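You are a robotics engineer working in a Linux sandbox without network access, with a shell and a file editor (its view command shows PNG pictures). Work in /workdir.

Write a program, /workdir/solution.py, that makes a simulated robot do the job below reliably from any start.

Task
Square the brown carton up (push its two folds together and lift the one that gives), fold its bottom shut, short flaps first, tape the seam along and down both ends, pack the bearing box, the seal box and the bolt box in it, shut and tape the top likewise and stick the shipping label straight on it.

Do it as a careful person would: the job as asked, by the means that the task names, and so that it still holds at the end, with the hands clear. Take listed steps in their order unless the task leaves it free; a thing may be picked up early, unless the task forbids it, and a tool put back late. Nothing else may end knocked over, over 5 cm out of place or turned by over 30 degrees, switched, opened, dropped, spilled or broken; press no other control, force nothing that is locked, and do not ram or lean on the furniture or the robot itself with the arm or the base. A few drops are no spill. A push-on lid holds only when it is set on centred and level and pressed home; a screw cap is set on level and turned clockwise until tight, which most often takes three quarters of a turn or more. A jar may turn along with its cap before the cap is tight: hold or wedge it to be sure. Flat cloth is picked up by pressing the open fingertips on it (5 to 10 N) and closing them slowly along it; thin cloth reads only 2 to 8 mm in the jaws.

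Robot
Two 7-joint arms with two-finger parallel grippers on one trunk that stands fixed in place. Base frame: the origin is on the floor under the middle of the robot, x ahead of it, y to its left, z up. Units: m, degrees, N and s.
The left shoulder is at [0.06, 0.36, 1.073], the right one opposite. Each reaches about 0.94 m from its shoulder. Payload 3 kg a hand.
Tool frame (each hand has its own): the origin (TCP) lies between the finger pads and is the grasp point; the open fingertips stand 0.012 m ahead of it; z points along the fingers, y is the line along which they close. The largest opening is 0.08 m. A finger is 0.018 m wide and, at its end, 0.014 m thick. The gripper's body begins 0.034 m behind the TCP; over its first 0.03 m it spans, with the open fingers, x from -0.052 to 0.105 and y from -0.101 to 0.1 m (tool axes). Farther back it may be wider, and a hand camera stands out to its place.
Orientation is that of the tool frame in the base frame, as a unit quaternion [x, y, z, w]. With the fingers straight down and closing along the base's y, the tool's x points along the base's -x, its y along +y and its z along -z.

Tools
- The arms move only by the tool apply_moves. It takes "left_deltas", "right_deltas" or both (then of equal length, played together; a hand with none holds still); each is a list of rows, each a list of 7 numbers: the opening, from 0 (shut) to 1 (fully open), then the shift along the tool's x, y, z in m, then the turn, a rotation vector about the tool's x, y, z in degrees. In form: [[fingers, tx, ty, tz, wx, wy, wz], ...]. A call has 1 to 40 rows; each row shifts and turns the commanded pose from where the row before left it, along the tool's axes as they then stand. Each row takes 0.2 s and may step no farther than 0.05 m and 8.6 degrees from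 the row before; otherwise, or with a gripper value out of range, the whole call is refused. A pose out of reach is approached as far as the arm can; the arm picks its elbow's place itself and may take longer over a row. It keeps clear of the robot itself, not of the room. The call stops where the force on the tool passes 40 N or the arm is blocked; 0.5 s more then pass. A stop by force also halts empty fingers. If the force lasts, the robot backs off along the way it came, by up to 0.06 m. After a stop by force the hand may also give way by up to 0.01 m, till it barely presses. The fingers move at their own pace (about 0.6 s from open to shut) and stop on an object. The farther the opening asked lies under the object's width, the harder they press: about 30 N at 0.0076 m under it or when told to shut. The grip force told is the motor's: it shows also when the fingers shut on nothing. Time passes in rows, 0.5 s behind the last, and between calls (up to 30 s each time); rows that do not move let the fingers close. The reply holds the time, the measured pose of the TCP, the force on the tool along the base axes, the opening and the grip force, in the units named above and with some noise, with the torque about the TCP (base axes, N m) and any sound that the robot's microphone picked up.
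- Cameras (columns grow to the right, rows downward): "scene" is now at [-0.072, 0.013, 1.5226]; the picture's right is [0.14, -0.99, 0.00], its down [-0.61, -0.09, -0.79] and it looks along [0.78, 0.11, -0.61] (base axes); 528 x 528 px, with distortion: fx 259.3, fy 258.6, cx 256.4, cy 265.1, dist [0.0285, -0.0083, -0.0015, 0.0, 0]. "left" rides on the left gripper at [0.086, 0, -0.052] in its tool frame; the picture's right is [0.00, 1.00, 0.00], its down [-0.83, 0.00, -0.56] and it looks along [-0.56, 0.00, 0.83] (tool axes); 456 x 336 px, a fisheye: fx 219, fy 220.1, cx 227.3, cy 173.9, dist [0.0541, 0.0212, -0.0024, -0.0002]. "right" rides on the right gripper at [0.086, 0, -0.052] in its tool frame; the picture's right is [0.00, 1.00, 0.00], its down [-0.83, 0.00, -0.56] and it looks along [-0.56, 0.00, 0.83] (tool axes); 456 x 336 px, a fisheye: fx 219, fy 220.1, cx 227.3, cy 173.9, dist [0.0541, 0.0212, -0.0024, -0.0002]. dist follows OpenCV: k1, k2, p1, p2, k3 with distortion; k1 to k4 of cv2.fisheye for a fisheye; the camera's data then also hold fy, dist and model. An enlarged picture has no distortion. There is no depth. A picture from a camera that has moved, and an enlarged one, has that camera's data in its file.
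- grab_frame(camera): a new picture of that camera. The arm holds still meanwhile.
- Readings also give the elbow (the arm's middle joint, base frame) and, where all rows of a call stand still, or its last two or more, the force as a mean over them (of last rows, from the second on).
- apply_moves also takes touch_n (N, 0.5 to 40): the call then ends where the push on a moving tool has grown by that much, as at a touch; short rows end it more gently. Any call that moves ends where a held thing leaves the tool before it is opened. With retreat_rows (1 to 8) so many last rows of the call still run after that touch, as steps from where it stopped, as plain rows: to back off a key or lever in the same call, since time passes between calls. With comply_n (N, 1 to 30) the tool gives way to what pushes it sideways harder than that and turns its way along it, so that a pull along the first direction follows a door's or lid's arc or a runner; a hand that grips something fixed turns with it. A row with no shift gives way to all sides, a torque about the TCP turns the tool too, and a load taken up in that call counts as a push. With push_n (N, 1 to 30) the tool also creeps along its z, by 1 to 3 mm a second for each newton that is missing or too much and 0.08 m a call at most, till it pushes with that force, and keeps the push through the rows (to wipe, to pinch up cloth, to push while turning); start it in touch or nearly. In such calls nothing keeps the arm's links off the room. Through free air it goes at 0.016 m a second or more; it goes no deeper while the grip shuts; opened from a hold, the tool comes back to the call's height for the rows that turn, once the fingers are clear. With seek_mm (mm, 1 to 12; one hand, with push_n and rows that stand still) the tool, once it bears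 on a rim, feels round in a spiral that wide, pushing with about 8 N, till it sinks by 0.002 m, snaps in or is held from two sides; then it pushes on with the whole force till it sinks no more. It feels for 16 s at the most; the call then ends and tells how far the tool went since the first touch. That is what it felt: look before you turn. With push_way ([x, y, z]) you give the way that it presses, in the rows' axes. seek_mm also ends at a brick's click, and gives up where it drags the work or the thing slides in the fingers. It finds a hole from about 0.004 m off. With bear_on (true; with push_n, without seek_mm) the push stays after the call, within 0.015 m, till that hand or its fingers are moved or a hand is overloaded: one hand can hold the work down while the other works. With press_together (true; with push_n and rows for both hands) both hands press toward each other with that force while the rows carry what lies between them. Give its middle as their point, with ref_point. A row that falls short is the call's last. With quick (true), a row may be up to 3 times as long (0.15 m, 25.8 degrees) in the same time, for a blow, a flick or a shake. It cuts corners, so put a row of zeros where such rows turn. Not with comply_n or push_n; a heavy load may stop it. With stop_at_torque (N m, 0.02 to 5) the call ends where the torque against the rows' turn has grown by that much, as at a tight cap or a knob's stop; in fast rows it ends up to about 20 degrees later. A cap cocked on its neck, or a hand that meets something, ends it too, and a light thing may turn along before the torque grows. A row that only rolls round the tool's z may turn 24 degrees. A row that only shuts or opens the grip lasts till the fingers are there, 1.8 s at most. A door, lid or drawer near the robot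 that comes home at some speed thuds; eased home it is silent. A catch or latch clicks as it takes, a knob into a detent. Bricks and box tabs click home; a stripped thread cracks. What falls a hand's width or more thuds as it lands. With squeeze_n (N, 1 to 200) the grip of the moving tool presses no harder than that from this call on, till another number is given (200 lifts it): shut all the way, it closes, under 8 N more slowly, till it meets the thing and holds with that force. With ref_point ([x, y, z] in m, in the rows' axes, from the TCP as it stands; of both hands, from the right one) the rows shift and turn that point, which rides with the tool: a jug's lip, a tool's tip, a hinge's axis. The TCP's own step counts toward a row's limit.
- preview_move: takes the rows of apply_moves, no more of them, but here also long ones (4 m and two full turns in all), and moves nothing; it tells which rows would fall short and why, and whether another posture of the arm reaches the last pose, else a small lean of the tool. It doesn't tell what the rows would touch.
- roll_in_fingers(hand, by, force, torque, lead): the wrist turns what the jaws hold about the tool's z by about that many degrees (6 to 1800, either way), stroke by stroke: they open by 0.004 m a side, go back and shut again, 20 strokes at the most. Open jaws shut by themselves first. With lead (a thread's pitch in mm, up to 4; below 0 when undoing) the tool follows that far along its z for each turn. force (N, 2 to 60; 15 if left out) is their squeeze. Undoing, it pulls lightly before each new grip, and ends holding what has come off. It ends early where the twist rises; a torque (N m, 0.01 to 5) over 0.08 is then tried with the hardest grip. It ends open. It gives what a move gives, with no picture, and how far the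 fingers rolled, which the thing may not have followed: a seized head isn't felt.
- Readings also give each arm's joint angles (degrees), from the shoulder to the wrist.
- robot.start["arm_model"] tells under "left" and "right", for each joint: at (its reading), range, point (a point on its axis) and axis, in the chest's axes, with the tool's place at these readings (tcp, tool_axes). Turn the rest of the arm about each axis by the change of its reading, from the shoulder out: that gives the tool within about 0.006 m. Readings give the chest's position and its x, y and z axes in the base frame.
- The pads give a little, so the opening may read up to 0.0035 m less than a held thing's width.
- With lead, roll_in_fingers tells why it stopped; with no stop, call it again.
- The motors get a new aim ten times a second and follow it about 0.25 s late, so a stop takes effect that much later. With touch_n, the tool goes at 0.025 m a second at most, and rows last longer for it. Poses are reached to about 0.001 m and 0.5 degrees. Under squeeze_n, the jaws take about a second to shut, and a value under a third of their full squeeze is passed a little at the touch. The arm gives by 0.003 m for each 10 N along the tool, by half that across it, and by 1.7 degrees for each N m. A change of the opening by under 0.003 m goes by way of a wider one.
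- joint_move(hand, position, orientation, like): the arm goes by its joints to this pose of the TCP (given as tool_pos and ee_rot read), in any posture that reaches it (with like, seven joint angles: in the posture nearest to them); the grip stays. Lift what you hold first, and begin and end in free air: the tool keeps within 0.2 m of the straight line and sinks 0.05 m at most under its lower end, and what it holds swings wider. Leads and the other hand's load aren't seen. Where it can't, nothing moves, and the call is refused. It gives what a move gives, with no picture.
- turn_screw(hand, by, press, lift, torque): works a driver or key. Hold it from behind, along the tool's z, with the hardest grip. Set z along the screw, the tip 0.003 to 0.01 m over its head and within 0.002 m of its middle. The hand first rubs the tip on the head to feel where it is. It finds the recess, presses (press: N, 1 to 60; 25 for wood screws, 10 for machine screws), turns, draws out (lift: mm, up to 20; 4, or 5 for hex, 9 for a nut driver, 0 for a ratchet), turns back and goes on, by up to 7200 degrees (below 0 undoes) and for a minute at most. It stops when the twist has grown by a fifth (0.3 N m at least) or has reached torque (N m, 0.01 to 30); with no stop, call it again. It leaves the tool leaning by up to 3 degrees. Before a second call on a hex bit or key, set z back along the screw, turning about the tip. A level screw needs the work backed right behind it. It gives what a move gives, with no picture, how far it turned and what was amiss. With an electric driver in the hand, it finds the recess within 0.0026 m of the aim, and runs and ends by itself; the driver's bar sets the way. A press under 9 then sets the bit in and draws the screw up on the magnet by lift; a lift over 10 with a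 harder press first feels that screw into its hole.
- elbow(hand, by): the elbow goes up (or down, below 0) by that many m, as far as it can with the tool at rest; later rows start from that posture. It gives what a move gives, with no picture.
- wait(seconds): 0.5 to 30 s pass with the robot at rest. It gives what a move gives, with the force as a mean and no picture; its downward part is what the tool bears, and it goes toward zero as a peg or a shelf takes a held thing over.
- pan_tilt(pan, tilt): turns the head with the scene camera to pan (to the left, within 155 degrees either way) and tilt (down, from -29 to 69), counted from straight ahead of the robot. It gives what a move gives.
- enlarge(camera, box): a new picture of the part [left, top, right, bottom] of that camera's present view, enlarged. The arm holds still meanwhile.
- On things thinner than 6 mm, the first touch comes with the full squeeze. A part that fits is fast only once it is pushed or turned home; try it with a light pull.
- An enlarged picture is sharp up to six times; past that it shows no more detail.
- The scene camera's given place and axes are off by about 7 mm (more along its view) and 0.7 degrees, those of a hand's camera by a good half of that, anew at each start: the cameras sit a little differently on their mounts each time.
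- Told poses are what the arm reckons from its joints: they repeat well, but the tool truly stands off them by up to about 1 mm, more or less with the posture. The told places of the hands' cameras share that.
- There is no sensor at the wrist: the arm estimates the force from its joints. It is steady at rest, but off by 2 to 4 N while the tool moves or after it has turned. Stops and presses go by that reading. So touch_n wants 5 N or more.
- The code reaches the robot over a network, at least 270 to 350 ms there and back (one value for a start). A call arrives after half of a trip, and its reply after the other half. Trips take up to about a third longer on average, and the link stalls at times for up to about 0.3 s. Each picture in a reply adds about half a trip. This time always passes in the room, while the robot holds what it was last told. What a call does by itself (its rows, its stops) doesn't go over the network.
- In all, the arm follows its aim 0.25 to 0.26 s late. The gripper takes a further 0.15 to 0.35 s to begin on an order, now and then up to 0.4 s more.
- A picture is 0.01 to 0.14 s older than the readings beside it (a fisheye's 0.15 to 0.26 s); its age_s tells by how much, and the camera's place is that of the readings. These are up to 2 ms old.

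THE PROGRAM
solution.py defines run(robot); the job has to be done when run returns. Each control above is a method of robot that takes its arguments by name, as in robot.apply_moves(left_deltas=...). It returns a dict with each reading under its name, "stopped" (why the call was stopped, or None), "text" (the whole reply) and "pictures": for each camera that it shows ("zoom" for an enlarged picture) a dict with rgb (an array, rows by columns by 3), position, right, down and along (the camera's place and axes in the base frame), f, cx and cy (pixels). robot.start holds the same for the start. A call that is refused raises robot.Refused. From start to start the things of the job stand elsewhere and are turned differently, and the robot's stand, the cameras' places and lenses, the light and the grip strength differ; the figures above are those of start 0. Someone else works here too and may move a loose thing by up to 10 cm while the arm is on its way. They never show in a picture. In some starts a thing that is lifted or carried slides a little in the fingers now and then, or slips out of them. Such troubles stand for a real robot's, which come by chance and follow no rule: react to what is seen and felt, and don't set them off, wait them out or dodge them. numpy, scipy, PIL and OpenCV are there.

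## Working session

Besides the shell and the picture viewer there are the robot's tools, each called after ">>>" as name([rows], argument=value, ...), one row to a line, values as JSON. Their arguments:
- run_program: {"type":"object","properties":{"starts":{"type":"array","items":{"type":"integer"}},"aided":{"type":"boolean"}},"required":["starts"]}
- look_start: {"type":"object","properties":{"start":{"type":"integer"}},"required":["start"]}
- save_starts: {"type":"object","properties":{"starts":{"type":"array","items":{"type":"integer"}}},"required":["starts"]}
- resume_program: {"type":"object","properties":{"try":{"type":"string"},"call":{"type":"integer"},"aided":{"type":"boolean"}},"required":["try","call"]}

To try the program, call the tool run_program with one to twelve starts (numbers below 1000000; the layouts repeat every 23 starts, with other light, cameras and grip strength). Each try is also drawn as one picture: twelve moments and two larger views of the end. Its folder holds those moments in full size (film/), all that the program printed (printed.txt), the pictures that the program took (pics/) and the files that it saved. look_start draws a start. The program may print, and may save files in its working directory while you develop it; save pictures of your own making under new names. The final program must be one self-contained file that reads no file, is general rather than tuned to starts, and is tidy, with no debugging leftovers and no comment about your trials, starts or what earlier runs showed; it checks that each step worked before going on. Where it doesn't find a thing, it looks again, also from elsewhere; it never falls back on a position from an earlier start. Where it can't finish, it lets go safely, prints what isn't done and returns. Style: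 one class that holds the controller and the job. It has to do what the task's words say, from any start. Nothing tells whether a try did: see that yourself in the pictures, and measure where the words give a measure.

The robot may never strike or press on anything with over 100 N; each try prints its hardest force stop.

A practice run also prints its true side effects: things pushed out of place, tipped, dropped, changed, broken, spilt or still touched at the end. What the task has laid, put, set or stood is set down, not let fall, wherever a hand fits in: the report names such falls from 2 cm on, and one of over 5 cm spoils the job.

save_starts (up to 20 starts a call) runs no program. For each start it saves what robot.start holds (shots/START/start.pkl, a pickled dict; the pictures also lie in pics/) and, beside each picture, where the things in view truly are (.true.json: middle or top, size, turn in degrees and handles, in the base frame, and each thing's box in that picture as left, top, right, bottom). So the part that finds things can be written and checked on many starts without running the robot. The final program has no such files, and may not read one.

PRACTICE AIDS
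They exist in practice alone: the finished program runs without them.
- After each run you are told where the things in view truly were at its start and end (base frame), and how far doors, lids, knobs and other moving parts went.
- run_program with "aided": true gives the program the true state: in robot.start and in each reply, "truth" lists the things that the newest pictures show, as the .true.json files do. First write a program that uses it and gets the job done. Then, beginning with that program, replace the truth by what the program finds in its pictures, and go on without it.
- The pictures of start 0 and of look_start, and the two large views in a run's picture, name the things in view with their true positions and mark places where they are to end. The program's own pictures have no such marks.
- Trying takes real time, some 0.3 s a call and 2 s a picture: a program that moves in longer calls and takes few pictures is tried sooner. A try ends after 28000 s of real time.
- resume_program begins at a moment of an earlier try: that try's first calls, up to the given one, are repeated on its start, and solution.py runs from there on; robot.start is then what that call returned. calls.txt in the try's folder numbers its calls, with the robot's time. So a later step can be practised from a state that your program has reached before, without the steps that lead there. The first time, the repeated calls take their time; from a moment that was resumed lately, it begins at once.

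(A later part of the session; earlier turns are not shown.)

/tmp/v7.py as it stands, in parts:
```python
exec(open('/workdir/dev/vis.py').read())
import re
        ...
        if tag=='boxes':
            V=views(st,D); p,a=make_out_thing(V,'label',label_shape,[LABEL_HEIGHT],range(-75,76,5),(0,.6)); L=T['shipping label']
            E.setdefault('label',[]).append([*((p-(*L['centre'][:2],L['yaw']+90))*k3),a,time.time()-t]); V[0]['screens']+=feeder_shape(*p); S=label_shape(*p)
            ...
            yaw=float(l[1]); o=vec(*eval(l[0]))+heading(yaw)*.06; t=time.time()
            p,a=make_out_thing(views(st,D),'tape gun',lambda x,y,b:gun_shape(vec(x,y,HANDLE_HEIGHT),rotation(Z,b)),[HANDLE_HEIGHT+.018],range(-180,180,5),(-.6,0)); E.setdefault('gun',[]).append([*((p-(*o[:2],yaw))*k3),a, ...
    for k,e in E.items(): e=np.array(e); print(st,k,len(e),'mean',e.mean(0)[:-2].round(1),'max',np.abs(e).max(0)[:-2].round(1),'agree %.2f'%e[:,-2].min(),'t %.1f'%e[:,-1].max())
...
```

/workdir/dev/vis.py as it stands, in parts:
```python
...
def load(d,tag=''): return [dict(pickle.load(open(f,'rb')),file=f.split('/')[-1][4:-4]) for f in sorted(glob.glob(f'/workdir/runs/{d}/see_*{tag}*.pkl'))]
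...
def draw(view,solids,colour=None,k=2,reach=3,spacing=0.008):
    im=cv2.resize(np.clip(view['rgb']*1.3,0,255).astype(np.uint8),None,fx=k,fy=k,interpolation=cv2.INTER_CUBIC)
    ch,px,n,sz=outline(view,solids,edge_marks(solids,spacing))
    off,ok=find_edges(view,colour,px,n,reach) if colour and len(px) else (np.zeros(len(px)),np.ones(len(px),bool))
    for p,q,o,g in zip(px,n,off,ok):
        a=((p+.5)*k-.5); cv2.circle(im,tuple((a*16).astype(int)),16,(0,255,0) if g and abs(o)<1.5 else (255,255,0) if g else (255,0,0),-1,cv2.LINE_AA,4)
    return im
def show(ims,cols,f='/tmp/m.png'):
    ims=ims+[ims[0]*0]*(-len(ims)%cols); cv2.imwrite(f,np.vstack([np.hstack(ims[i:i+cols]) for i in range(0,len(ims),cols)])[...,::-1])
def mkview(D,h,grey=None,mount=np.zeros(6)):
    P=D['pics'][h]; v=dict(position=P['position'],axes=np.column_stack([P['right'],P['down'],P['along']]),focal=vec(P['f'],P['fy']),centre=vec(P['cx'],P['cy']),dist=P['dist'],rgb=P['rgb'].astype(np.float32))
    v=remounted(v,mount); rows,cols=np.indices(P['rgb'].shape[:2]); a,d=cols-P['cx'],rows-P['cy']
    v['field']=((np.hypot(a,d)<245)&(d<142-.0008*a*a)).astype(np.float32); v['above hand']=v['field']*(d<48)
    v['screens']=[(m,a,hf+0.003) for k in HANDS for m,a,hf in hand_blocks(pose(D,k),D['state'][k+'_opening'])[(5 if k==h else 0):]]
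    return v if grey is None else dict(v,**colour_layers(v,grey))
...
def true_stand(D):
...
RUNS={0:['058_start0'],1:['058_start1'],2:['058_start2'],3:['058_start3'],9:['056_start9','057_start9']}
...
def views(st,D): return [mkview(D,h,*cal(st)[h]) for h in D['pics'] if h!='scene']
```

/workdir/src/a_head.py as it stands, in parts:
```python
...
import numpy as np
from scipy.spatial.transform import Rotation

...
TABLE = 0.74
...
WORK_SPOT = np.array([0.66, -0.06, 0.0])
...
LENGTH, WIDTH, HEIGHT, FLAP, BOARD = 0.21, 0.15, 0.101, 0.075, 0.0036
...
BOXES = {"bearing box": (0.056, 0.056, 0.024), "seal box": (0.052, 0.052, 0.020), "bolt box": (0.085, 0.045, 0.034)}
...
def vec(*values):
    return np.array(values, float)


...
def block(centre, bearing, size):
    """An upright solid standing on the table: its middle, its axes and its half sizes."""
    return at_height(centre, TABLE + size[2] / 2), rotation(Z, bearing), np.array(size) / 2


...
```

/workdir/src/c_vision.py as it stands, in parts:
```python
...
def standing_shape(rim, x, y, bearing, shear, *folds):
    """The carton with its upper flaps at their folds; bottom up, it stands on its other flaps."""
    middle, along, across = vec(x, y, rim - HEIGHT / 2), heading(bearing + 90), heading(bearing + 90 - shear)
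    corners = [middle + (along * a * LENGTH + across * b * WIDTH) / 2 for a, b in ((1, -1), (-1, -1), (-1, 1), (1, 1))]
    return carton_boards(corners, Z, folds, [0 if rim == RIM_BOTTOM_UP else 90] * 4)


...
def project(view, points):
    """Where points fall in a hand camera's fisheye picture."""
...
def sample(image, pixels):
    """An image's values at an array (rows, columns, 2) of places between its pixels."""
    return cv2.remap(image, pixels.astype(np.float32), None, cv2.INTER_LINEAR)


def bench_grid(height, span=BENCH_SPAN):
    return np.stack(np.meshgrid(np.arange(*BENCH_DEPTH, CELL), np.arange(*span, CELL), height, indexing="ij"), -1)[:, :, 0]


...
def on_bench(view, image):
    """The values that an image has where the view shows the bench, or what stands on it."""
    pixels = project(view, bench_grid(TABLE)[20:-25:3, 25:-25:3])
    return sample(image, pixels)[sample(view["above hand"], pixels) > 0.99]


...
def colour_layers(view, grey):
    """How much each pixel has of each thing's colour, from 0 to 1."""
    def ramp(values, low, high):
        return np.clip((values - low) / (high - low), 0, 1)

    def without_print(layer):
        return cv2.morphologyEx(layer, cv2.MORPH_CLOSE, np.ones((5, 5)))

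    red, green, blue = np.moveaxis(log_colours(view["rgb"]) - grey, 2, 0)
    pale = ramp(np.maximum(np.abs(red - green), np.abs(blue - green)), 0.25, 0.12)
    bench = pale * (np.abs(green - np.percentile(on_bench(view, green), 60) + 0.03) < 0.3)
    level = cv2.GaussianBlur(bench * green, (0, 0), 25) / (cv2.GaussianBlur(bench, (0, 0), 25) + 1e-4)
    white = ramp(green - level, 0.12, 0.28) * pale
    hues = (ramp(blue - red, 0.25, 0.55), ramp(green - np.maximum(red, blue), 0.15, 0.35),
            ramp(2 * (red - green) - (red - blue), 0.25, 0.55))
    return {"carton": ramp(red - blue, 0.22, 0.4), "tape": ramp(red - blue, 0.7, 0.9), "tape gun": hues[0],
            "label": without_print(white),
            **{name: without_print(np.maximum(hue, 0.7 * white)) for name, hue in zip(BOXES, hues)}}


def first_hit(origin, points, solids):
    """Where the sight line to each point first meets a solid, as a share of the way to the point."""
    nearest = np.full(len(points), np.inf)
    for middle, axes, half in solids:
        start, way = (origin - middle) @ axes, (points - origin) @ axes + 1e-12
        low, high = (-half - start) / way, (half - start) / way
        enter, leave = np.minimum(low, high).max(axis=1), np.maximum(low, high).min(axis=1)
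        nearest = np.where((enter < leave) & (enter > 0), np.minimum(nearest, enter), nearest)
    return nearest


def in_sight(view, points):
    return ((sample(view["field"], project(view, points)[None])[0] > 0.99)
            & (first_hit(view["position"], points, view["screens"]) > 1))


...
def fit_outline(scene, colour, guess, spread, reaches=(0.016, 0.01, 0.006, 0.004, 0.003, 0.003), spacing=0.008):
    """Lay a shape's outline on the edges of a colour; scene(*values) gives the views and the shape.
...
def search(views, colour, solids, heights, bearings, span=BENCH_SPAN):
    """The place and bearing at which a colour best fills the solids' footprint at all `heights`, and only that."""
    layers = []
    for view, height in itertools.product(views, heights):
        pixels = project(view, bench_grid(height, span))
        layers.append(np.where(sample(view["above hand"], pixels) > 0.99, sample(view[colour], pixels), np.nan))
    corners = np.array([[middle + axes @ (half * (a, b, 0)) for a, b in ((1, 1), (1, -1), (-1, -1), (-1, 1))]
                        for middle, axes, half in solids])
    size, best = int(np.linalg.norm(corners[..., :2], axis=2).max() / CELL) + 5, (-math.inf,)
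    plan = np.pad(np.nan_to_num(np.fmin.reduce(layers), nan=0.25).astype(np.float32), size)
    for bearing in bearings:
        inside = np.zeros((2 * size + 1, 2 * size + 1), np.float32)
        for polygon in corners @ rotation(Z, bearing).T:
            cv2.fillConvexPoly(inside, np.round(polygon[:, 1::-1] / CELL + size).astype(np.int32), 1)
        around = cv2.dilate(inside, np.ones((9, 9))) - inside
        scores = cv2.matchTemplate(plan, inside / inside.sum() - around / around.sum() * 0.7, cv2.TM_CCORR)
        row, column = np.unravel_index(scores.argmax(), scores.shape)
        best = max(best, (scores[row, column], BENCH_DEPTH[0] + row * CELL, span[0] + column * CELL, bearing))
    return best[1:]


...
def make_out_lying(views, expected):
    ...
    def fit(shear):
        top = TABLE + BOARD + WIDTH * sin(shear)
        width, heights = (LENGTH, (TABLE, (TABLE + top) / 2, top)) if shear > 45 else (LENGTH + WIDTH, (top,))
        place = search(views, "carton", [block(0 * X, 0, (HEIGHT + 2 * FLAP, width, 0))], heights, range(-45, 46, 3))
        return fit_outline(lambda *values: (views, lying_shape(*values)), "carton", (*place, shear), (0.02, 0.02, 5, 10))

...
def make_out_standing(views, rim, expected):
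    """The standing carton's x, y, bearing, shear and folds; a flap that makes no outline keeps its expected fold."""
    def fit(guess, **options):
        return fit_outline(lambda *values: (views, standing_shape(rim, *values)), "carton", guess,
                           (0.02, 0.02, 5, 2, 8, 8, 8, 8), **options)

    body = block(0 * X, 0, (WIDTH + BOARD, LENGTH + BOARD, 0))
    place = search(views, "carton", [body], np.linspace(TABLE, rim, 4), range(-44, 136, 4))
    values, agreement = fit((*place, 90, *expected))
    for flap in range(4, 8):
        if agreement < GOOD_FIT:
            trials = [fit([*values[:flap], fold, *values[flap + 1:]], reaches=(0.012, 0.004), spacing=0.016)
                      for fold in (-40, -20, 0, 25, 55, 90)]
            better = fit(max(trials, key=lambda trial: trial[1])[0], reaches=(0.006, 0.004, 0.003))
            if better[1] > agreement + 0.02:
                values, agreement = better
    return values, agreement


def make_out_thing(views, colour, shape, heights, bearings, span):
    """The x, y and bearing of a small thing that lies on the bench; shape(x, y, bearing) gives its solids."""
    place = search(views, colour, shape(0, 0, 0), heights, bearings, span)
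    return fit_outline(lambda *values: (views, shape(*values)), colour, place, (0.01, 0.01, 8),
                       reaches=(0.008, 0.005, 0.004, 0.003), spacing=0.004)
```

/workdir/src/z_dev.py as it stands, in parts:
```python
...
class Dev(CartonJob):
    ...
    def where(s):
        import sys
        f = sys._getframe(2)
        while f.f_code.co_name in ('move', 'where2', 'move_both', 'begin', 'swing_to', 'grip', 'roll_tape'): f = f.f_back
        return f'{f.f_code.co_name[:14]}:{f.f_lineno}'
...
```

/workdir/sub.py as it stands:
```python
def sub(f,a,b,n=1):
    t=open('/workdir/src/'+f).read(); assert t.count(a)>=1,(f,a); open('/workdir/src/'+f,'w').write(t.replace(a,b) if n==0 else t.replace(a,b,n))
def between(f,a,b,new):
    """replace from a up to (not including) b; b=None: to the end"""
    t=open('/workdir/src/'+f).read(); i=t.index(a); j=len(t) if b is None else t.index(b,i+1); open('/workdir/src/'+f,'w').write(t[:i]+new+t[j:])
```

View /tmp/m.png

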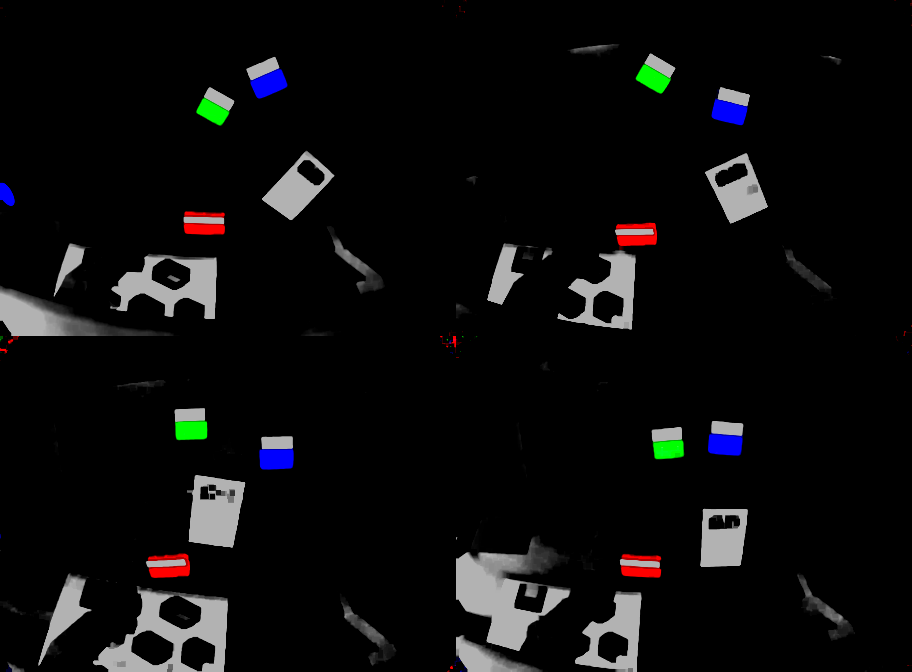

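```bash
cd /workdir; cat > /tmp/e.py <<'EOF'
from sub import *
f='src/c_vision.py'
sub(f,'''    """An image's values at an array (rows, columns, 2) of places between its pixels."""
    return cv2.remap(image, pixels.astype(np.float32), None, cv2.INTER_LINEAR)
''','''    """An image's values at a list or a grid of places between its pixels."""
    values = cv2.remap(image, np.array(pixels, np.float32, ndmin=3), None, cv2.INTER_LINEAR)
    return values.reshape(pixels.shape[:-1] + image.shape[2:])
''')
sub(f,'''    pixels = project(view, bench_grid(TABLE)[20:-25:3, 25:-25:3])
    return sample(image, pixels)[sample(view["above hand"], pixels) > 0.99]
''','''    points = bench_grid(TABLE)[20:-25:3, 25:-25:3]
    return sample(image, project(view, points))[in_sight(view, points)]
''')
sub(f,"nearest = np.full(len(points), np.inf)","nearest = np.full(points.shape[:-1], np.inf)")
sub(f,"np.minimum(low, high).max(axis=1), np.maximum(low, high).min(axis=1)","np.minimum(low, high).max(axis=-1), np.maximum(low, high).min(axis=-1)")
sub(f,'''    return ((sample(view["field"], project(view, points)[None])[0] > 0.99)
            & (first_hit(view["position"], points, view["screens"]) > 1))
''','''    seen = sample(view["field"], project(view, points)) > 0.99
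    seen[seen] = first_hit(view["position"], points[seen], view["screens"]) > 1
    return seen
''')
sub(f,'''        pixels = project(view, bench_grid(height, span))
        layers.append(np.where(sample(view["above hand"], pixels) > 0.99, sample(view[colour], pixels), np.nan))
''','''        points = bench_grid(height, span)
        layers.append(np.where(in_sight(view, points), sample(view[colour], project(view, points)), np.nan))
''')
sub('dev/vis.py',"; v['above hand']=v['field']*(d<48)","")
EOF
PYTHONPATH=. python3 /tmp/e.py; time python3 /tmp/v7.py
```

```text
0 flat 2 mean [-0.4  0.  -0.2  0.5] max [0.5 0.2 0.3 0.5] agree 0.94 t 0.5
0 lying 2 mean [-0.7 -0.6 -0.2 -0.1] max [0.9 0.6 0.4 0.2] agree 0.79 t 2.5
0 gun 1 mean [-1.5 -1.3  0.5] max [1.5 1.3 0.5] agree 0.95 t 0.2
1 flat 2 mean [-0.1  1.9 -0.8  1.5] max [1.2 1.9 1.4 2.2] agree 0.82 t 2.4
1 lying 2 mean [ 0.3  0.6 -0.2 -0.3] max [0.6 0.8 0.2 0.4] agree 0.86 t 0.4
1 label 5 mean [ 1.1 -1.7  0.1] max [1.4 1.8 0.1] agree 0.96 t 0.1
1 bear 1 mean [ 1.7 -0.9 -0. ] max [1.7 0.9 0. ] agree 0.86 t 0.0
1 seal 2 mean [ 2.  -1.   0.1] max [2.  1.  0.1] agree 0.95 t 0.0
1 bolt 4 mean [-53.5 123.5  41.2] max [ 73. 165.  55.] agree 0.00 t 0.0
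1 gun 1 mean [-1.1  0.2  0.1] max [1.1 0.2 0.1] agree 0.99 t 0.1
2 flat 2 mean [ 0.2  0.6 -0.3  0.7] max [0.6 0.7 0.3 0.7] agree 0.91 t 0.3
2 lying 2 mean [ 0.5  0.3 -0.2  0.1] max [0.6 0.4 0.2 0.1] agree 0.83 t 2.4
2 label 5 mean [ 0.5  0.1 -0.4] max [0.7 0.4 0.5] agree 0.82 t 0.1
2 bear 1 mean [ 1.5 -0.3 -0. ] max [1.5 0.3 0. ] agree 0.80 t 0.0
2 seal 2 mean [ 0.7 -0.6 -0.4] max [0.9 0.8 0.7] agree 0.77 t 0.0
2 bolt 4 mean [-57.6 157.4 -30.3] max [ 80. 223.  70.] agree 0.00 t 0.0
2 gun 1 mean [0.7 0.7 0.7] max [0.7 0.7 0.7] agree 0.83 t 0.2
3 flat 2 mean [ 1.4  0.7 -0.4  0.5] max [1.4 1.  0.6 0.6] agree 0.90 t 0.4
3 lying 2 mean [0.7 0.4 0.1 0. ] max [0.9 0.5 0.1 0. ] agree 0.79 t 2.8
3 label 8 mean [ 0.1  1.7 -0.5] max [0.3 2.  0.6] agree 1.00 t 0.1
3 bear 1 mean [ 1.8  1.8 -2.3] max [1.8 1.8 2.3] agree 0.87 t 0.0
3 seal 2 mean [ 1.7  0.5 -0.3] max [1.8 1.  0.8] agree 0.73 t 0.0
3 bolt 8 mean [-31.   38.8  -3.5] max [86. 98. 12.] agree 0.00 t 0.0
3 gun 1 mean [ 0.8 -1.2  0.1] max [0.8 1.2 0.1] agree 0.99 t 0.2
9 flat 2 mean [ 1.2  0.2 -0.5  0.7] max [1.3 0.2 0.6 0.7] agree 0.92 t 0.5
9 lying 2 mean [ 1.  -0.2 -0.4  0. ] max [1.1 0.4 0.4 0.2] agree 0.70 t 2.6
9 label 5 mean [ 0.9 -0.1 -0.1] max [1.2 0.2 0.1] agree 0.98 t 0.1
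9 bear 1 mean [2.1 0.3 0.2] max [2.1 0.3 0.2] agree 0.74 t 0.0
9 seal 2 mean [ 2.4  0.8 -0.1] max [2.4 0.9 0.6] agree 0.86 t 0.0
9 bolt 4 mean [-44.8 127.3   3.8] max [ 62. 170.   9.] agree 0.00 t 0.0
9 gun 2 mean [ 0.8 -0.6  0.8] max [1.2 1.4 0.9] agree 0.92 t 0.2Traceback (most recent call last):
  File "/tmp/e.py", line 3, in <module>
    sub(f,'''    """An image's values at an array (rows, columns, 2) of places between its pixels."""
    ~~~^^^^^^^^^^^^^^^^^^^^^^^^^^^^^^^^^^^^^^^^^^^^^^^^^^^^^^^^^^^^^^^^^^^^^^^^^^^^^^^^^^^^^^^^^^^^^^
        return cv2.remap(image, pixels.astype(np.float32), None, cv2.INTER_LINEAR)
        ^^^^^^^^^^^^^^^^^^^^^^^^^^^^^^^^^^^^^^^^^^^^^^^^^^^^^^^^^^^^^^^^^^^^^^^^^^
    ...<2 lines>...
        return values.reshape(pixels.shape[:-1] + image.shape[2:])
        ^^^^^^^^^^^^^^^^^^^^^^^^^^^^^^^^^^^^^^^^^^^^^^^^^^^^^^^^^^
    ''')
    ^^^^
  File "/workdir/sub.py", line 2, in sub
    t=open('/workdir/src/'+f).read(); assert t.count(a)>=1,(f,a); open('/workdir/src/'+f,'w').write(t.replace(a,b) if n==0 else t.replace(a,b,n))
      ~~~~^^^^^^^^^^^^^^^^^^^
FileNotFoundError: [Errno 2] No such file or directory: '/workdir/src/src/c_vision.py'

real	0m31.240s
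user	0m30.775s
sys	0m0.351s
```

```bash
cd /workdir; cat sub.py; sed -i "s#f='src/c_vision.py'#f='c_vision.py'#; s#sub('dev/vis.py'#sub('../dev/vis.py'#" /tmp/e.py; PYTHONPATH=. python3 /tmp/e.py && python3 /tmp/v7.py | grep -E "bolt|^9"
```

```text
def sub(f,a,b,n=1):
    t=open('/workdir/src/'+f).read(); assert t.count(a)>=1,(f,a); open('/workdir/src/'+f,'w').write(t.replace(a,b) if n==0 else t.replace(a,b,n))
def between(f,a,b,new):
    """replace from a up to (not including) b; b=None: to the end"""
    t=open('/workdir/src/'+f).read(); i=t.index(a); j=len(t) if b is None else t.index(b,i+1); open('/workdir/src/'+f,'w').write(t[:i]+new+t[j:])
1 bolt 4 mean [ 7.8 -1.3 -0.1] max [9.  1.6 0.5] agree 0.65 t 0.2
2 bolt 4 mean [ 3.  -0.3 -2.5] max [6.7 1.2 6. ] agree 0.50 t 0.2
3 bolt 8 mean [0.9 2.7 4.1] max [4.2 4.  9.9] agree 0.45 t 0.2
9 flat 2 mean [ 1.2  0.2 -0.5  0.7] max [1.3 0.2 0.6 0.7] agree 0.92 t 0.7
9 lying 2 mean [ 1.  -0.2 -0.4 -0. ] max [1.  0.4 0.4 0.2] agree 0.70 t 5.9
9 label 5 mean [ 0.9 -0.  -0.1] max [1.2 0.2 0.1] agree 0.98 t 0.2
9 bear 1 mean [2.1 0.3 0.2] max [2.1 0.3 0.2] agree 0.74 t 0.2
9 seal 2 mean [2.4 0.9 0.1] max [2.4 0.9 0.4] agree 0.78 t 0.2
9 bolt 4 mean [ 1.4  0.5 -1.4] max [6.9 1.  2.2] agree 0.52 t 0.2
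9 gun 2 mean [ 0.8 -0.6  0.8] max [1.2 1.4 0.9] agree 0.92 t 0.3
```

```bash
cd /workdir; cat > /tmp/v8.py <<'EOF'
exec(open('/workdir/dev/vis.py').read())
ims=[]
for st,d in((1,'058_start1'),(2,'058_start2'),(3,'058_start3'),(9,'057_start9')):
    for D in load(d,'boxes')[:1]:
        T=D['truth']; V=views(st,D); n='bolt box'; sz=BOXES[n]; shape=lambda x,y,b:[block(vec(x,y,0),b,sz)]
        p,a=make_out_thing(V,n,shape,[TABLE+sz[2]/2,TABLE+sz[2]],range(0,180,6),(0,.6)); t=(*T[n]['centre'][:2],T[n]['yaw'])
        print(st,p,t,T[n]['size'] if 'size' in T[n] else '',search(V,n,shape(0,0,0),[TABLE+sz[2]/2,TABLE+sz[2]],range(0,180,6),(0,.6)))
        u,v=project(V[0],vec(*T[n]['centre'])).astype(int)*6
        for q in (p,t): ims.append(draw(V[0],shape(*q),n,k=6,spacing=.004)[v-110:v+110,u-170:u+170])
show(ims,2)
EOF
python3 /tmp/v8.py
```

```text
1 [ 0.9023  0.2209 89.0651] (0.894, 0.222, -91.0) [0.085, 0.045, 0.034] (np.float64(0.893), np.float64(0.222), 90)
2 [ 0.9276  0.1718 88.0288] (0.922, 0.173, -86.0) [0.085, 0.045, 0.034] (np.float64(0.9199999999999999), np.float64(0.17400000000000002), 96)
3 [ 0.8994  0.1528 95.4442] (0.901, 0.151, -84.0) [0.085, 0.045, 0.034] (np.float64(0.899), np.float64(0.153), 96)
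9 [ 0.9099  0.1759 84.8132] (0.91, 0.175, -93.0) [0.085, 0.045, 0.034] (np.float64(0.911), np.float64(0.17400000000000002), 90)
```

View /tmp/m.png

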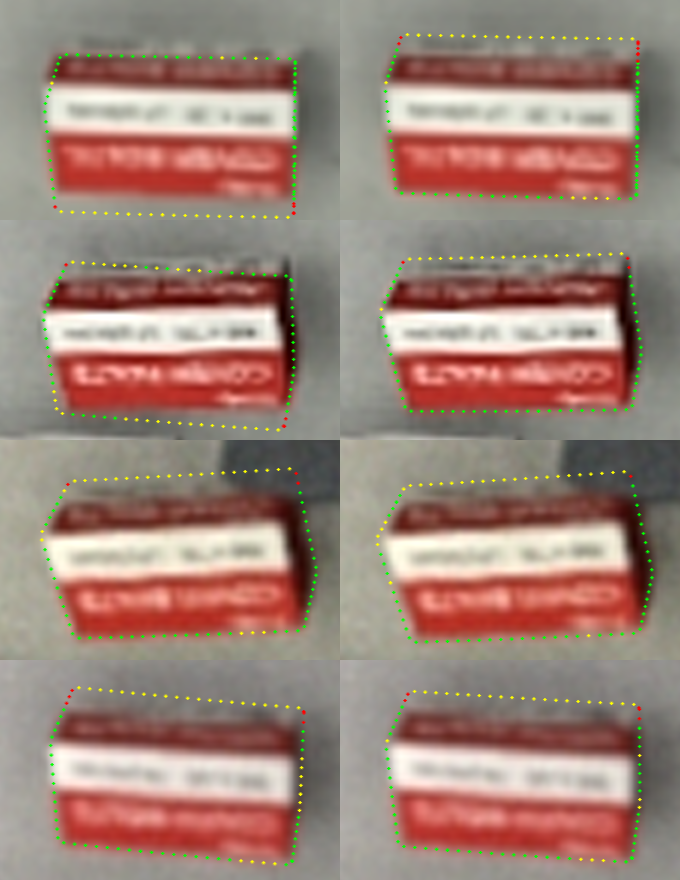

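```bash
cd /workdir; cat > /tmp/e.py <<'EOF'
from sub import *
between('c_vision.py','def make_out_thing',None,'''def make_out_thing(views, colour, shape, height, bearings, span):
    """The x, y and bearing of a small thing whose top is at `height`; shape(x, y, bearing) gives its solids.

    Its lowest edges are left out, as in the shade they look like the bench.
    """
    place = search(views, colour, shape(0, 0, 0), [height], bearings, span)
    views = [dict(view, screens=[*view["screens"], block(WORK_SPOT, 0, (2, 2, 0.014))]) for view in views]
    return fit_outline(lambda *values: (views, shape(*values)), colour, place, (0.01, 0.01, 8),
                       reaches=(0.008, 0.005, 0.004, 0.003), spacing=0.004)
''')
EOF
PYTHONPATH=. python3 /tmp/e.py; sed -i 's/\[LABEL_HEIGHT\]/LABEL_HEIGHT/; s/\[TABLE+sz\[2\]\/2,TABLE+sz\[2\]\]/TABLE+sz[2]/; s/\[HANDLE_HEIGHT+.018\]/HANDLE_HEIGHT+.018/; s/if tag in(.flat.,.lying.)/if 0/' /tmp/v7.py;  python3 /tmp/v7.py | grep -v label
```

```text
0 gun 1 mean [-1.5 -1.3  0.5] max [1.5 1.3 0.5] agree 0.94 t 0.3
1 bear 1 mean [ 2.2 -2.  -0.1] max [2.2 2.  0.1] agree 0.82 t 0.1
1 seal 2 mean [ 1.  -0.4  0.5] max [1.1 0.4 0.5] agree 0.81 t 0.1
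1 bolt 4 mean [-0.9 -0.5 -0.3] max [1.3 0.8 1. ] agree 0.89 t 0.1
1 gun 1 mean [-1.1  0.2  0.1] max [1.1 0.2 0.1] agree 0.99 t 0.3
2 bear 1 mean [ 1.2 -1.6 -0.6] max [1.2 1.6 0.6] agree 0.86 t 0.1
2 seal 2 mean [ 1.9  1.5 -0.4] max [2.  1.5 0.5] agree 0.93 t 0.1
2 bolt 4 mean [-1.2  1.2  0.9] max [1.7 1.5 1.7] agree 0.86 t 0.1
2 gun 1 mean [0.7 0.7 0.7] max [0.7 0.7 0.7] agree 0.84 t 0.3
3 bear 1 mean [0.  0.8 0.9] max [0.  0.8 0.9] agree 0.85 t 0.1
3 seal 2 mean [ 1.7  2.9 -0.4] max [1.8 3.1 0.8] agree 0.88 t 0.1
3 bolt 8 mean [-1.8  3.6  1. ] max [2.7 4.5 1.6] agree 0.83 t 0.1
3 gun 1 mean [ 0.8 -1.2  0.1] max [0.8 1.2 0.1] agree 0.99 t 0.3
9 bear 1 mean [ 2.2 -0.4 -0.3] max [2.2 0.4 0.3] agree 0.86 t 0.1
9 seal 2 mean [2.1 1.1 0.2] max [2.1 1.2 0.4] agree 0.86 t 0.1
9 bolt 4 mean [-1.3  1.3  0.2] max [1.8 1.6 0.5] agree 0.86 t 0.1
9 gun 2 mean [ 0.8 -0.6  0.8] max [1.2 1.4 0.9] agree 0.92 t 0.3
```

```bash
cd /workdir; cat > /tmp/v9.py <<'EOF'
exec(open('/workdir/dev/vis.py').read())
for st in map(int,sys.argv[1].split(',')):
    R=[D for d in RUNS[st] for D in load(d,'stand')]
    for D in R[::int(sys.argv[2])]:
        t=true_stand(D)
        if t is None: continue
        V=views(st,D); out=[]
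        for ex in (D['job']['folds'],):
            t0=time.time(); p,a=make_out_standing(V,D['job']['rim'],ex); e=(p-t)*(1e3,1e3,1,1,1,1,1,1)
            out+=[e.round(0),f'{a:.2f} {time.time()-t0:.1f}s']
        print(st,D['file'][:3],len(V),t[[2,4,5,6,7]].round(0),*out)
EOF
(python3 /tmp/v9.py 1,3 1 > /tmp/a.txt &  python3 /tmp/v9.py 2,0 1 > /tmp/b.txt; wait); cat /tmp/a.txt /tmp/b.txt | tr -s ' ' | sed 's/\. / /g; s/\.\]/]/g; s/-0 /0 /g'
```

```text
1 004 2 [0 0 0 0 0] [112 -40 39 5 4 14 8 -7] 0.21 2.4s
1 005 2 [-1 0 0 66 64] [ 2 0 0 1 -1 1 -4 -2] 0.85 1.3s
1 006 2 [65 0 0 66 64] [ 1 1 -1 2 0 0 1 -1] 0.82 2.5s
1 007 1 [64 90 90 90 90] [ 1 3 -2 1 0 7 0 0] 0.79 1.4s
1 010 2 [65 90 90 90 90] [ 0 0 -1 2 -3 1 2 0] 0.83 2.4s
1 011 2 [89 0 0 0 0] [ 1 0 0 -2 1 2 1 1] 0.93 1.1s
1 012 2 [ 0 0 0 0 0] [ 1 2 0 -3 1 1 1 2] 0.95 1.0s
1 013 2 [ -1 0 0 -36 -37] [ 1 2 0 -3 0 1 0 1] 0.91 0.8s
1 014 2 [ 90 0 0 -36 -36] [ 1 1 0 -2 1 1 1 2] 0.92 0.8s
1 015 2 [ 90 -38 -38 -36 -36] [ 1 1 0 -2 0 1 2 2] 0.91 1.0s
1 017 2 [ 90 -38 -38 -36 -36] [116 0 0 1 -3 18 125 0] 0.26 2.8s
1 019 2 [ 90 -38 -38 -36 -36] [116 0 -1 1 -2 18 124 0] 0.26 2.5s
1 022 2 [ 90 -38 -38 -36 -36] [104 -1 -1 2 0 15 -4 1] 0.31 2.5s
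1 023 2 [ 90 -19 -12 -36 -36] [103 5 4 6 4 3 7 61] 0.27 2.6s
1 024 2 [ 1 -19 -12 -36 -36] [ 94 -3 -3 4 44 101 -6 6] 0.26 2.6s
1 025 2 [ 1 -19 -12 64 64] [ 30 -18 99 8 20 -3 -38 -82] 0.41 2.5s
1 026 2 [ 65 -19 -12 63 64] [ 0 1 0 -3 -1 0 8 -2] 0.91 1.1s
1 027 1 [64 90 90 90 90] [ 0 1 0 -3 1 10 0 0] 1.00 0.8s
1 030 2 [64 90 90 90 90] [ 0 0 0 -3 -4 -7 0 0] 0.95 1.1s
1 033 2 [65 90 90 90 90] [-1 1 -1 -3 -4 -7 0 0] 0.84 2.3s
3 004 2 [0 0 0 0 0] [112 38 -40 -6 7 4 -4 10] 0.22 2.3s
3 005 2 [ 0 0 0 66 66] [ 2 -1 0 1 -1 1 -3 -4] 0.88 1.1s
3 006 2 [65 0 0 66 66] [ 1 1 -1 2 0 0 3 -1] 0.87 1.2s
3 007 1 [65 90 90 90 90] [ 2 3 -2 1 0 15 -40 0] 0.83 1.3s
3 010 2 [65 90 90 90 90] [ 2 1 -1 2 -3 -3 1 0] 0.84 2.5s
3 011 2 [89 0 0 0 0] [ 2 0 0 -3 2 1 2 1] 0.96 1.1s
3 012 2 [ 0 0 0 0 0] [ 2 1 0 -2 0 2 2 1] 0.96 1.1s
3 013 2 [ -2 0 0 -37 -37] [ 2 2 0 -2 0 1 -1 -0] 0.94 1.1s
3 014 2 [ 90 0 0 -37 -37] [ 2 0 0 -2 1 1 -1 2] 0.94 1.2s
3 015 2 [ 90 -39 -39 -37 -37] [ 1 0 0 -2 -1 1 0 2] 0.89 1.2s
3 017 2 [ 90 -39 -38 -37 -37] [55 0 0 -3 12 1 56 -5] 0.40 2.6s
3 019 2 [ 90 -39 -38 -37 -37] [85 1 0 -2 16 -3 72 0] 0.29 2.6s
2 004 2 [0 0 0 0 0] [109 -43 38 4 55 -21 -14 -12] 0.20 2.5s
2 005 2 [ 0 0 0 66 65] [ 1 0 0 0 -1 1 -6 -7] 0.87 1.2s
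2 006 2 [65 0 0 66 65] [ 1 1 -1 2 0 0 -1 -1] 0.87 1.2s
2 007 1 [65 90 90 90 90] [ 1 2 -2 1 0 7 0 0] 0.82 1.4s
2 010 2 [65 90 90 90 90] [ 1 1 0 2 -5 -4 0 0] 0.85 2.4s
2 011 2 [89 0 0 0 -0] [ 1 0 0 -3 1 1 1 1] 0.91 1.2s
2 012 2 [ 0 0 0 0 -0] [ 1 1 0 -2 0 1 1 1] 0.93 1.0s
2 013 2 [ -1 0 0 -36 -37] [ 1 2 0 -2 0 1 0 1] 0.89 0.9s
2 014 2 [ 90 0 0 -36 -37] [ 1 0 0 -2 2 1 0 2] 0.96 0.8s
2 015 2 [ 90 -38 -38 -36 -37] [ 1 0 0 -2 -1 1 -1 2] 0.93 0.8s
2 017 2 [ 90 -38 -38 -36 -37] [116 1 1 3 -4 2 123 -2] 0.24 2.7s
2 019 2 [ 90 -38 -38 -36 -37] [116 1 0 3 -3 2 127 0] 0.23 2.7s
2 022 2 [ 90 -38 -38 -36 -37] [ 76 -43 -127 3 40 1 7 -1] 0.13 2.5s
2 023 2 [ 90 -16 -16 -36 -37] [ 1 0 0 -3 1 0 0 2] 0.96 1.1s
2 024 2 [ 1 -16 -16 -36 -37] [100 10 -1 -6 0 107 8 0] 0.32 2.8s
2 025 2 [ 2 -16 -16 64 64] [ 79 26 36 7 -8 -2 -44 -4] 0.14 2.6s
2 026 2 [ 64 -16 -16 64 64] [ 0 1 0 -3 0 0 9 -1] 0.91 1.1s
2 027 1 [64 90 90 90 90] [0 0 0 -3 0 7 0 0] 0.99 0.6s
2 030 2 [64 90 90 90 90] [0 1 0 -3 -3 -7 0 0] 0.96 1.2s
2 033 2 [64 90 90 90 90] [0 1 0 -3 -3 -8 0 0] 0.86 1.2s
0 004 2 [0 0 0 0 0] [112 -43 37 6 89 17 10 -6] 0.19 2.4s
0 005 2 [ 0 0 0 65 66] [ 1 -1 0 0 -1 2 -3 -9] 0.85 1.1s
0 006 2 [65 0 0 64 66] [0 1 -1 2 0 1 0 -1] 0.80 2.4s
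0 007 1 [65 90 90 90 90] [ 1 3 -2 1 0 22 -2 -110] 0.79 1.5s
```

```bash
cd /workdir; cat > /tmp/v10.py <<'EOF'
exec(open('/workdir/dev/vis.py').read())
ims=[]
for st,k in((1,0),(1,10)):
    D=load(RUNS[st][0],'stand')[k]; V=views(st,D); rim=D['job']['rim']
    layers=[np.where(in_sight(v,P),sample(v['carton'],project(v,P)),np.nan) for v in V for h in np.linspace(TABLE,rim,4) for P in [bench_grid(h)]]
    plan=np.nan_to_num(np.fmin.reduce(layers),nan=.25)[::-1,::-1]
    ims+=[cv2.resize(np.dstack([v['carton']*255,v['rgb'][...,1],v['rgb'][...,2]*v['field']]).astype(np.uint8),(342,252)) for v in V]+[cv2.resize(np.dstack([plan*255]*3).astype(np.uint8)[:,80:320],(342,252))]
show(ims,3)
EOF
python3 /tmp/v10.py
```

```text
(no output)
```

View /tmp/m.png

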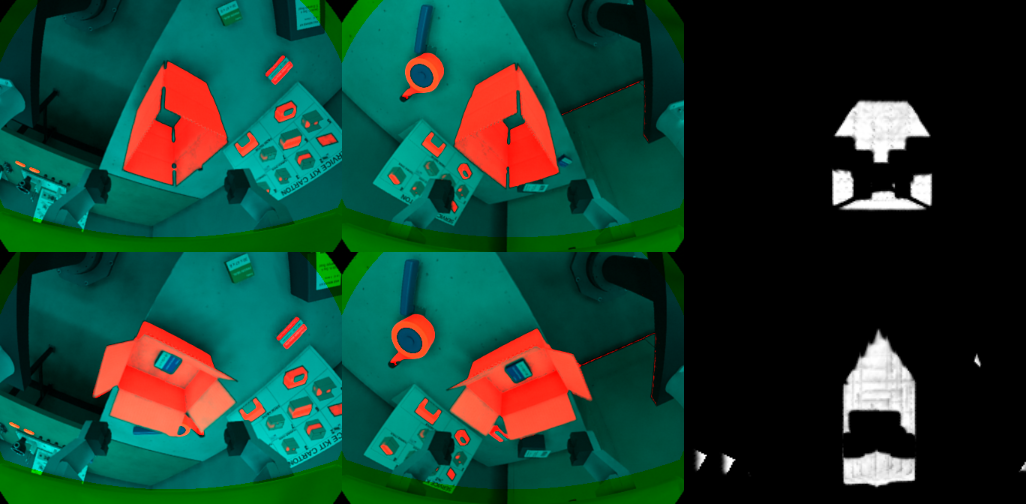

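```bash
cd /workdir; cat > /tmp/e.py <<'EOF'
from sub import *
sub('a_head.py','from scipy.spatial','from scipy.ndimage import binary_closing, binary_fill_holes\nfrom scipy.spatial')
sub('c_vision.py','''    return {"carton": ramp(red - blue, 0.22, 0.4), "tape": ramp(red - blue, 0.7, 0.9), "tape gun": hues[0],
            "label": without_print(white),
''','''    board = ramp(red - blue, 0.22, 0.4)
    return {"carton": board, "carton's bulk": np.float32(binary_fill_holes(binary_closing(board > 0.5, iterations=5))),
            "tape": ramp(red - blue, 0.7, 0.9), "tape gun": hues[0], "label": without_print(white),
''')
sub('c_vision.py','''search(views, "carton", [body]''','''search(views, "carton's bulk", [body]''')
sub('c_vision.py','''search(views, "carton", [block''','''search(views, "carton's bulk", [block''')
EOF
PYTHONPATH=. python3 /tmp/e.py; cat > /tmp/v11.py <<'EOF'
exec(open('/workdir/dev/vis.py').read())
for st in (1,2):
  for D in load(RUNS[st][0],'stand'):
    t=true_stand(D); V=views(st,D); rim=D['job']['rim']; body=block(0*X,0,(WIDTH+BOARD,LENGTH+BOARD,0))
    p=search(V,"carton's bulk",[body],np.linspace(TABLE,rim,4),range(-44,136,4)); print(D['file'][:3],((p-t[:3])*(1e3,1e3,1)).round().astype(int),end=' ')
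  print()
EOF
python3 /tmp/v11.py | tr -s ' '
```

```text
004 [ 4 -1 0] 005 [ 6 -3 1] 006 [3 2 3] 007 [1 8 0] 010 [ 4 1 -1] 011 [ 0 0 -1] 012 [5 1 0] 013 [5 1 1] 014 [3 2 2] 015 [3 2 2] 017 [ 3 -1 2] 019 [3 2 2] 022 [0 2 2] 023 [2 2 2] 024 [ 5 0 -1] 025 [ 5 4 -1] 026 [5 1 3] 027 [-1 5 0] 030 [2 1 0] 033 [ 2 2 -1] 
004 [5 0 0] 005 [ 6 -3 0] 006 [ 3 -1 -1] 007 [ 0 5 -1] 010 [ 3 0 -1] 011 [ 2 0 -1] 012 [5 1 0] 013 [5 2 1] 014 [ 0 -1 2] 015 [0 0 2] 017 [0 0 2] 019 [0 0 2] 022 [0 0 2] 023 [0 0 2] 024 [ 5 0 -1] 025 [ 5 2 -2] 026 [2 1 0] 027 [-3 2 0] 030 [3 0 0] 033 [3 0 0] 
```

```bash
cd /workdir; cat > /tmp/v9.py <<'EOF'
exec(open('/workdir/dev/vis.py').read())
for st in map(int,sys.argv[1].split(',')):
    R=[D for d in RUNS[st] for D in load(d,'stand')]; E=[]
    for D in R:
        t=true_stand(D)
        if t is None: continue
        V=views(st,D); out=[]
        for i,ex in enumerate((D['job']['folds'],np.zeros(4) if np.abs(t[4:]).max()>25 else vec(55,0,-30,20))):
            t0=time.time(); p,a=make_out_standing(V,D['job']['rim'],ex); e=(p-t)*(1e3,1e3,1,1,1,1,1,1)
            if np.abs(e[:3]).max()>3.5 or np.abs(e[4:]).max()>12 and (i==0 or len(V)==2) or a<.75: print(st,D['file'][:3],len(V),'ab'[i],t[[2,4,5,6,7]].round().astype(int),e.round().astype(int),f'{a:.2f} {time.time()-t0:.1f}s')
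EOF
(python3 /tmp/v9.py 1,3 > /tmp/a.txt &  python3 /tmp/v9.py 2,9 > /tmp/b.txt; wait); cat /tmp/a.txt /tmp/b.txt | tr -s ' '
```

```text
1 006 2 b [65 0 0 66 64] [ 1 0 -1 2 0 0 1 -30] 0.84 2.7s
1 007 1 b [64 90 90 90 90] [ 18 -5 0 15 -90 12 6 -90] 0.67 1.6s
1 010 2 b [65 90 90 90 90] [ 1 1 -1 2 -23 13 1 0] 0.81 2.6s
1 012 2 b [0 0 0 0 0] [ 1 2 0 -2 53 1 1 2] 0.87 1.1s
1 025 2 b [ 1 -19 -12 64 64] [ 1 1 0 -3 0 1 47 36] 0.90 2.6s
1 026 2 b [ 65 -19 -12 63 64] [ 0 1 0 -3 -1 0 5 -34] 0.92 2.1s
1 030 2 b [64 90 90 90 90] [ 1 0 0 -3 8 29 -4 0] 0.88 2.6s
1 033 2 b [65 90 90 90 90] [ -1 1 -1 -3 -9 -90 -59 0] 0.73 2.4s
3 004 2 b [0 0 0 0 0] [ 2 0 0 0 53 1 1 1] 0.88 1.3s
3 005 2 b [ 0 0 0 66 66] [ 2 -1 0 1 37 1 4 20] 0.81 2.7s
3 006 2 b [65 0 0 66 66] [ 1 1 -1 2 0 0 31 -29] 0.86 2.6s
3 007 1 a [65 90 90 90 90] [ 2 3 -2 1 0 15 -40 0] 0.83 1.5s
3 007 1 b [65 90 90 90 90] [ 2 3 -2 1 -83 30 -23 -110] 0.71 1.5s
3 010 2 b [65 90 90 90 90] [ 2 1 -1 2 2 22 8 0] 0.83 3.9s
3 011 2 b [89 0 0 0 0] [ 2 0 0 -3 56 1 2 1] 0.85 1.1s
3 012 2 b [0 0 0 0 0] [ 2 1 0 -2 52 2 2 1] 0.88 1.2s
3 013 2 b [ -2 0 0 -37 -37] [ 2 1 0 -3 0 2 20 0] 0.87 1.5s
3 015 2 b [ 90 -39 -39 -37 -37] [ 1 0 0 -2 22 1 -1 2] 0.89 2.4s
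3 017 2 b [ 90 -39 -38 -37 -37] [ 1 0 0 -2 23 0 -1 2] 0.89 2.5s
3 019 2 b [ 90 -39 -38 -37 -37] [ 1 0 0 -2 20 1 -1 2] 0.89 2.5s
2 004 2 b [0 0 0 0 0] [ 1 0 0 1 52 0 0 0] 0.87 1.2s
2 005 2 b [ 0 0 0 66 65] [ 1 0 0 0 48 1 -47 24] 0.80 2.3s
2 006 2 b [65 0 0 66 65] [ 1 1 -1 2 0 0 -45 -38] 0.85 2.0s
2 007 1 b [65 90 90 90 90] [ 1 2 -2 1 -86 19 -31 -90] 0.73 1.3s
2 010 2 b [65 90 90 90 90] [ 1 1 0 2 -6 15 -2 0] 0.84 2.7s
2 024 2 a [ 1 -16 -16 -36 -37] [ 1 1 0 -2 19 0 0 1] 0.90 1.6s
2 024 2 b [ 1 -16 -16 -36 -37] [ 1 1 0 -2 45 0 0 1] 0.91 1.7s
2 025 2 b [ 2 -16 -16 64 64] [ 1 2 0 -3 0 1 46 39] 0.88 2.7s
2 026 2 b [ 64 -16 -16 64 64] [ 0 0 0 -3 0 0 41 -35] 0.91 2.2s
2 030 2 b [64 90 90 90 90] [ 0 0 0 -3 14 19 8 0] 0.92 3.2s
2 033 2 b [64 90 90 90 90] [ -1 1 0 -3 0 -90 -64 0] 0.69 2.6s
9 005 2 b [-1 0 0 65 66] [ 3 0 0 0 53 1 -71 -70] 0.71 4.0s
9 006 2 b [65 0 0 65 66] [ 1 0 -1 2 1 0 -2 -35] 0.87 2.2s
9 007 1 a [64 90 90 90 90] [ 2 2 -1 1 0 -6 -43 0] 0.81 1.4s
9 007 1 b [64 90 90 90 90] [ 2 2 -1 1 -87 22 -43 -90] 0.72 1.4s
9 011 2 b [89 1 0 0 0] [ 2 0 0 -3 55 1 1 1] 0.85 1.3s
9 012 2 b [ 89 -38 -38 0 0] [ 2 1 0 -3 13 2 2 0] 0.88 1.2s
9 024 2 a [ 1 -15 -16 -36 -36] [ 2 2 0 -2 16 1 0 1] 0.94 1.0s
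9 024 2 b [ 1 -15 -16 -36 -36] [ 2 1 0 -2 16 1 32 1] 0.87 0.9s
9 025 2 a [ 2 -15 -16 64 64] [ 2 1 0 -2 110 1 12 -5] 0.97 1.3s
9 025 2 b [ 2 -15 -16 64 64] [ 2 1 0 -2 15 1 44 35] 0.84 3.3s
9 026 2 b [ 64 -15 -16 64 63] [ 1 0 0 -3 0 -1 2 -35] 0.91 2.2s
9 030 2 b [64 90 90 90 90] [ 1 1 -1 -3 8 17 0 0] 0.90 2.7s
9 033 2 b [64 90 90 90 90] [ 0 0 -1 -3 -10 -90 -56 0] 0.69 2.4s
```

```bash
cd /workdir; cat > /tmp/v10.py <<'EOF'
exec(open('/workdir/dev/vis.py').read())
ims=[]
for k in('024','025'):
    D=[D for d in RUNS[9] for D in load(d,'stand') if D['file'][:3]==k][0]; V=views(9,D); rim=D['job']['rim']; t=true_stand(D); t[3]=87.5; print(D['job']['folds'],t)
    ims+=[draw(v,standing_shape(rim,*t),'carton',k=2)[80:520,180:700] for v in V]
show(ims,2)
EOF
python3 /tmp/v10.py
```

```text
[-14.2 -16.  -36.4 -36.5] [  0.6599  -0.0611   0.5729  87.5    -14.7    -16.1    -36.4    -36.5   ]
[-14.7 -16.1  59.   59. ] [  0.6606  -0.062    2.2906  87.5    -14.7    -16.1     63.7     63.5   ]
```

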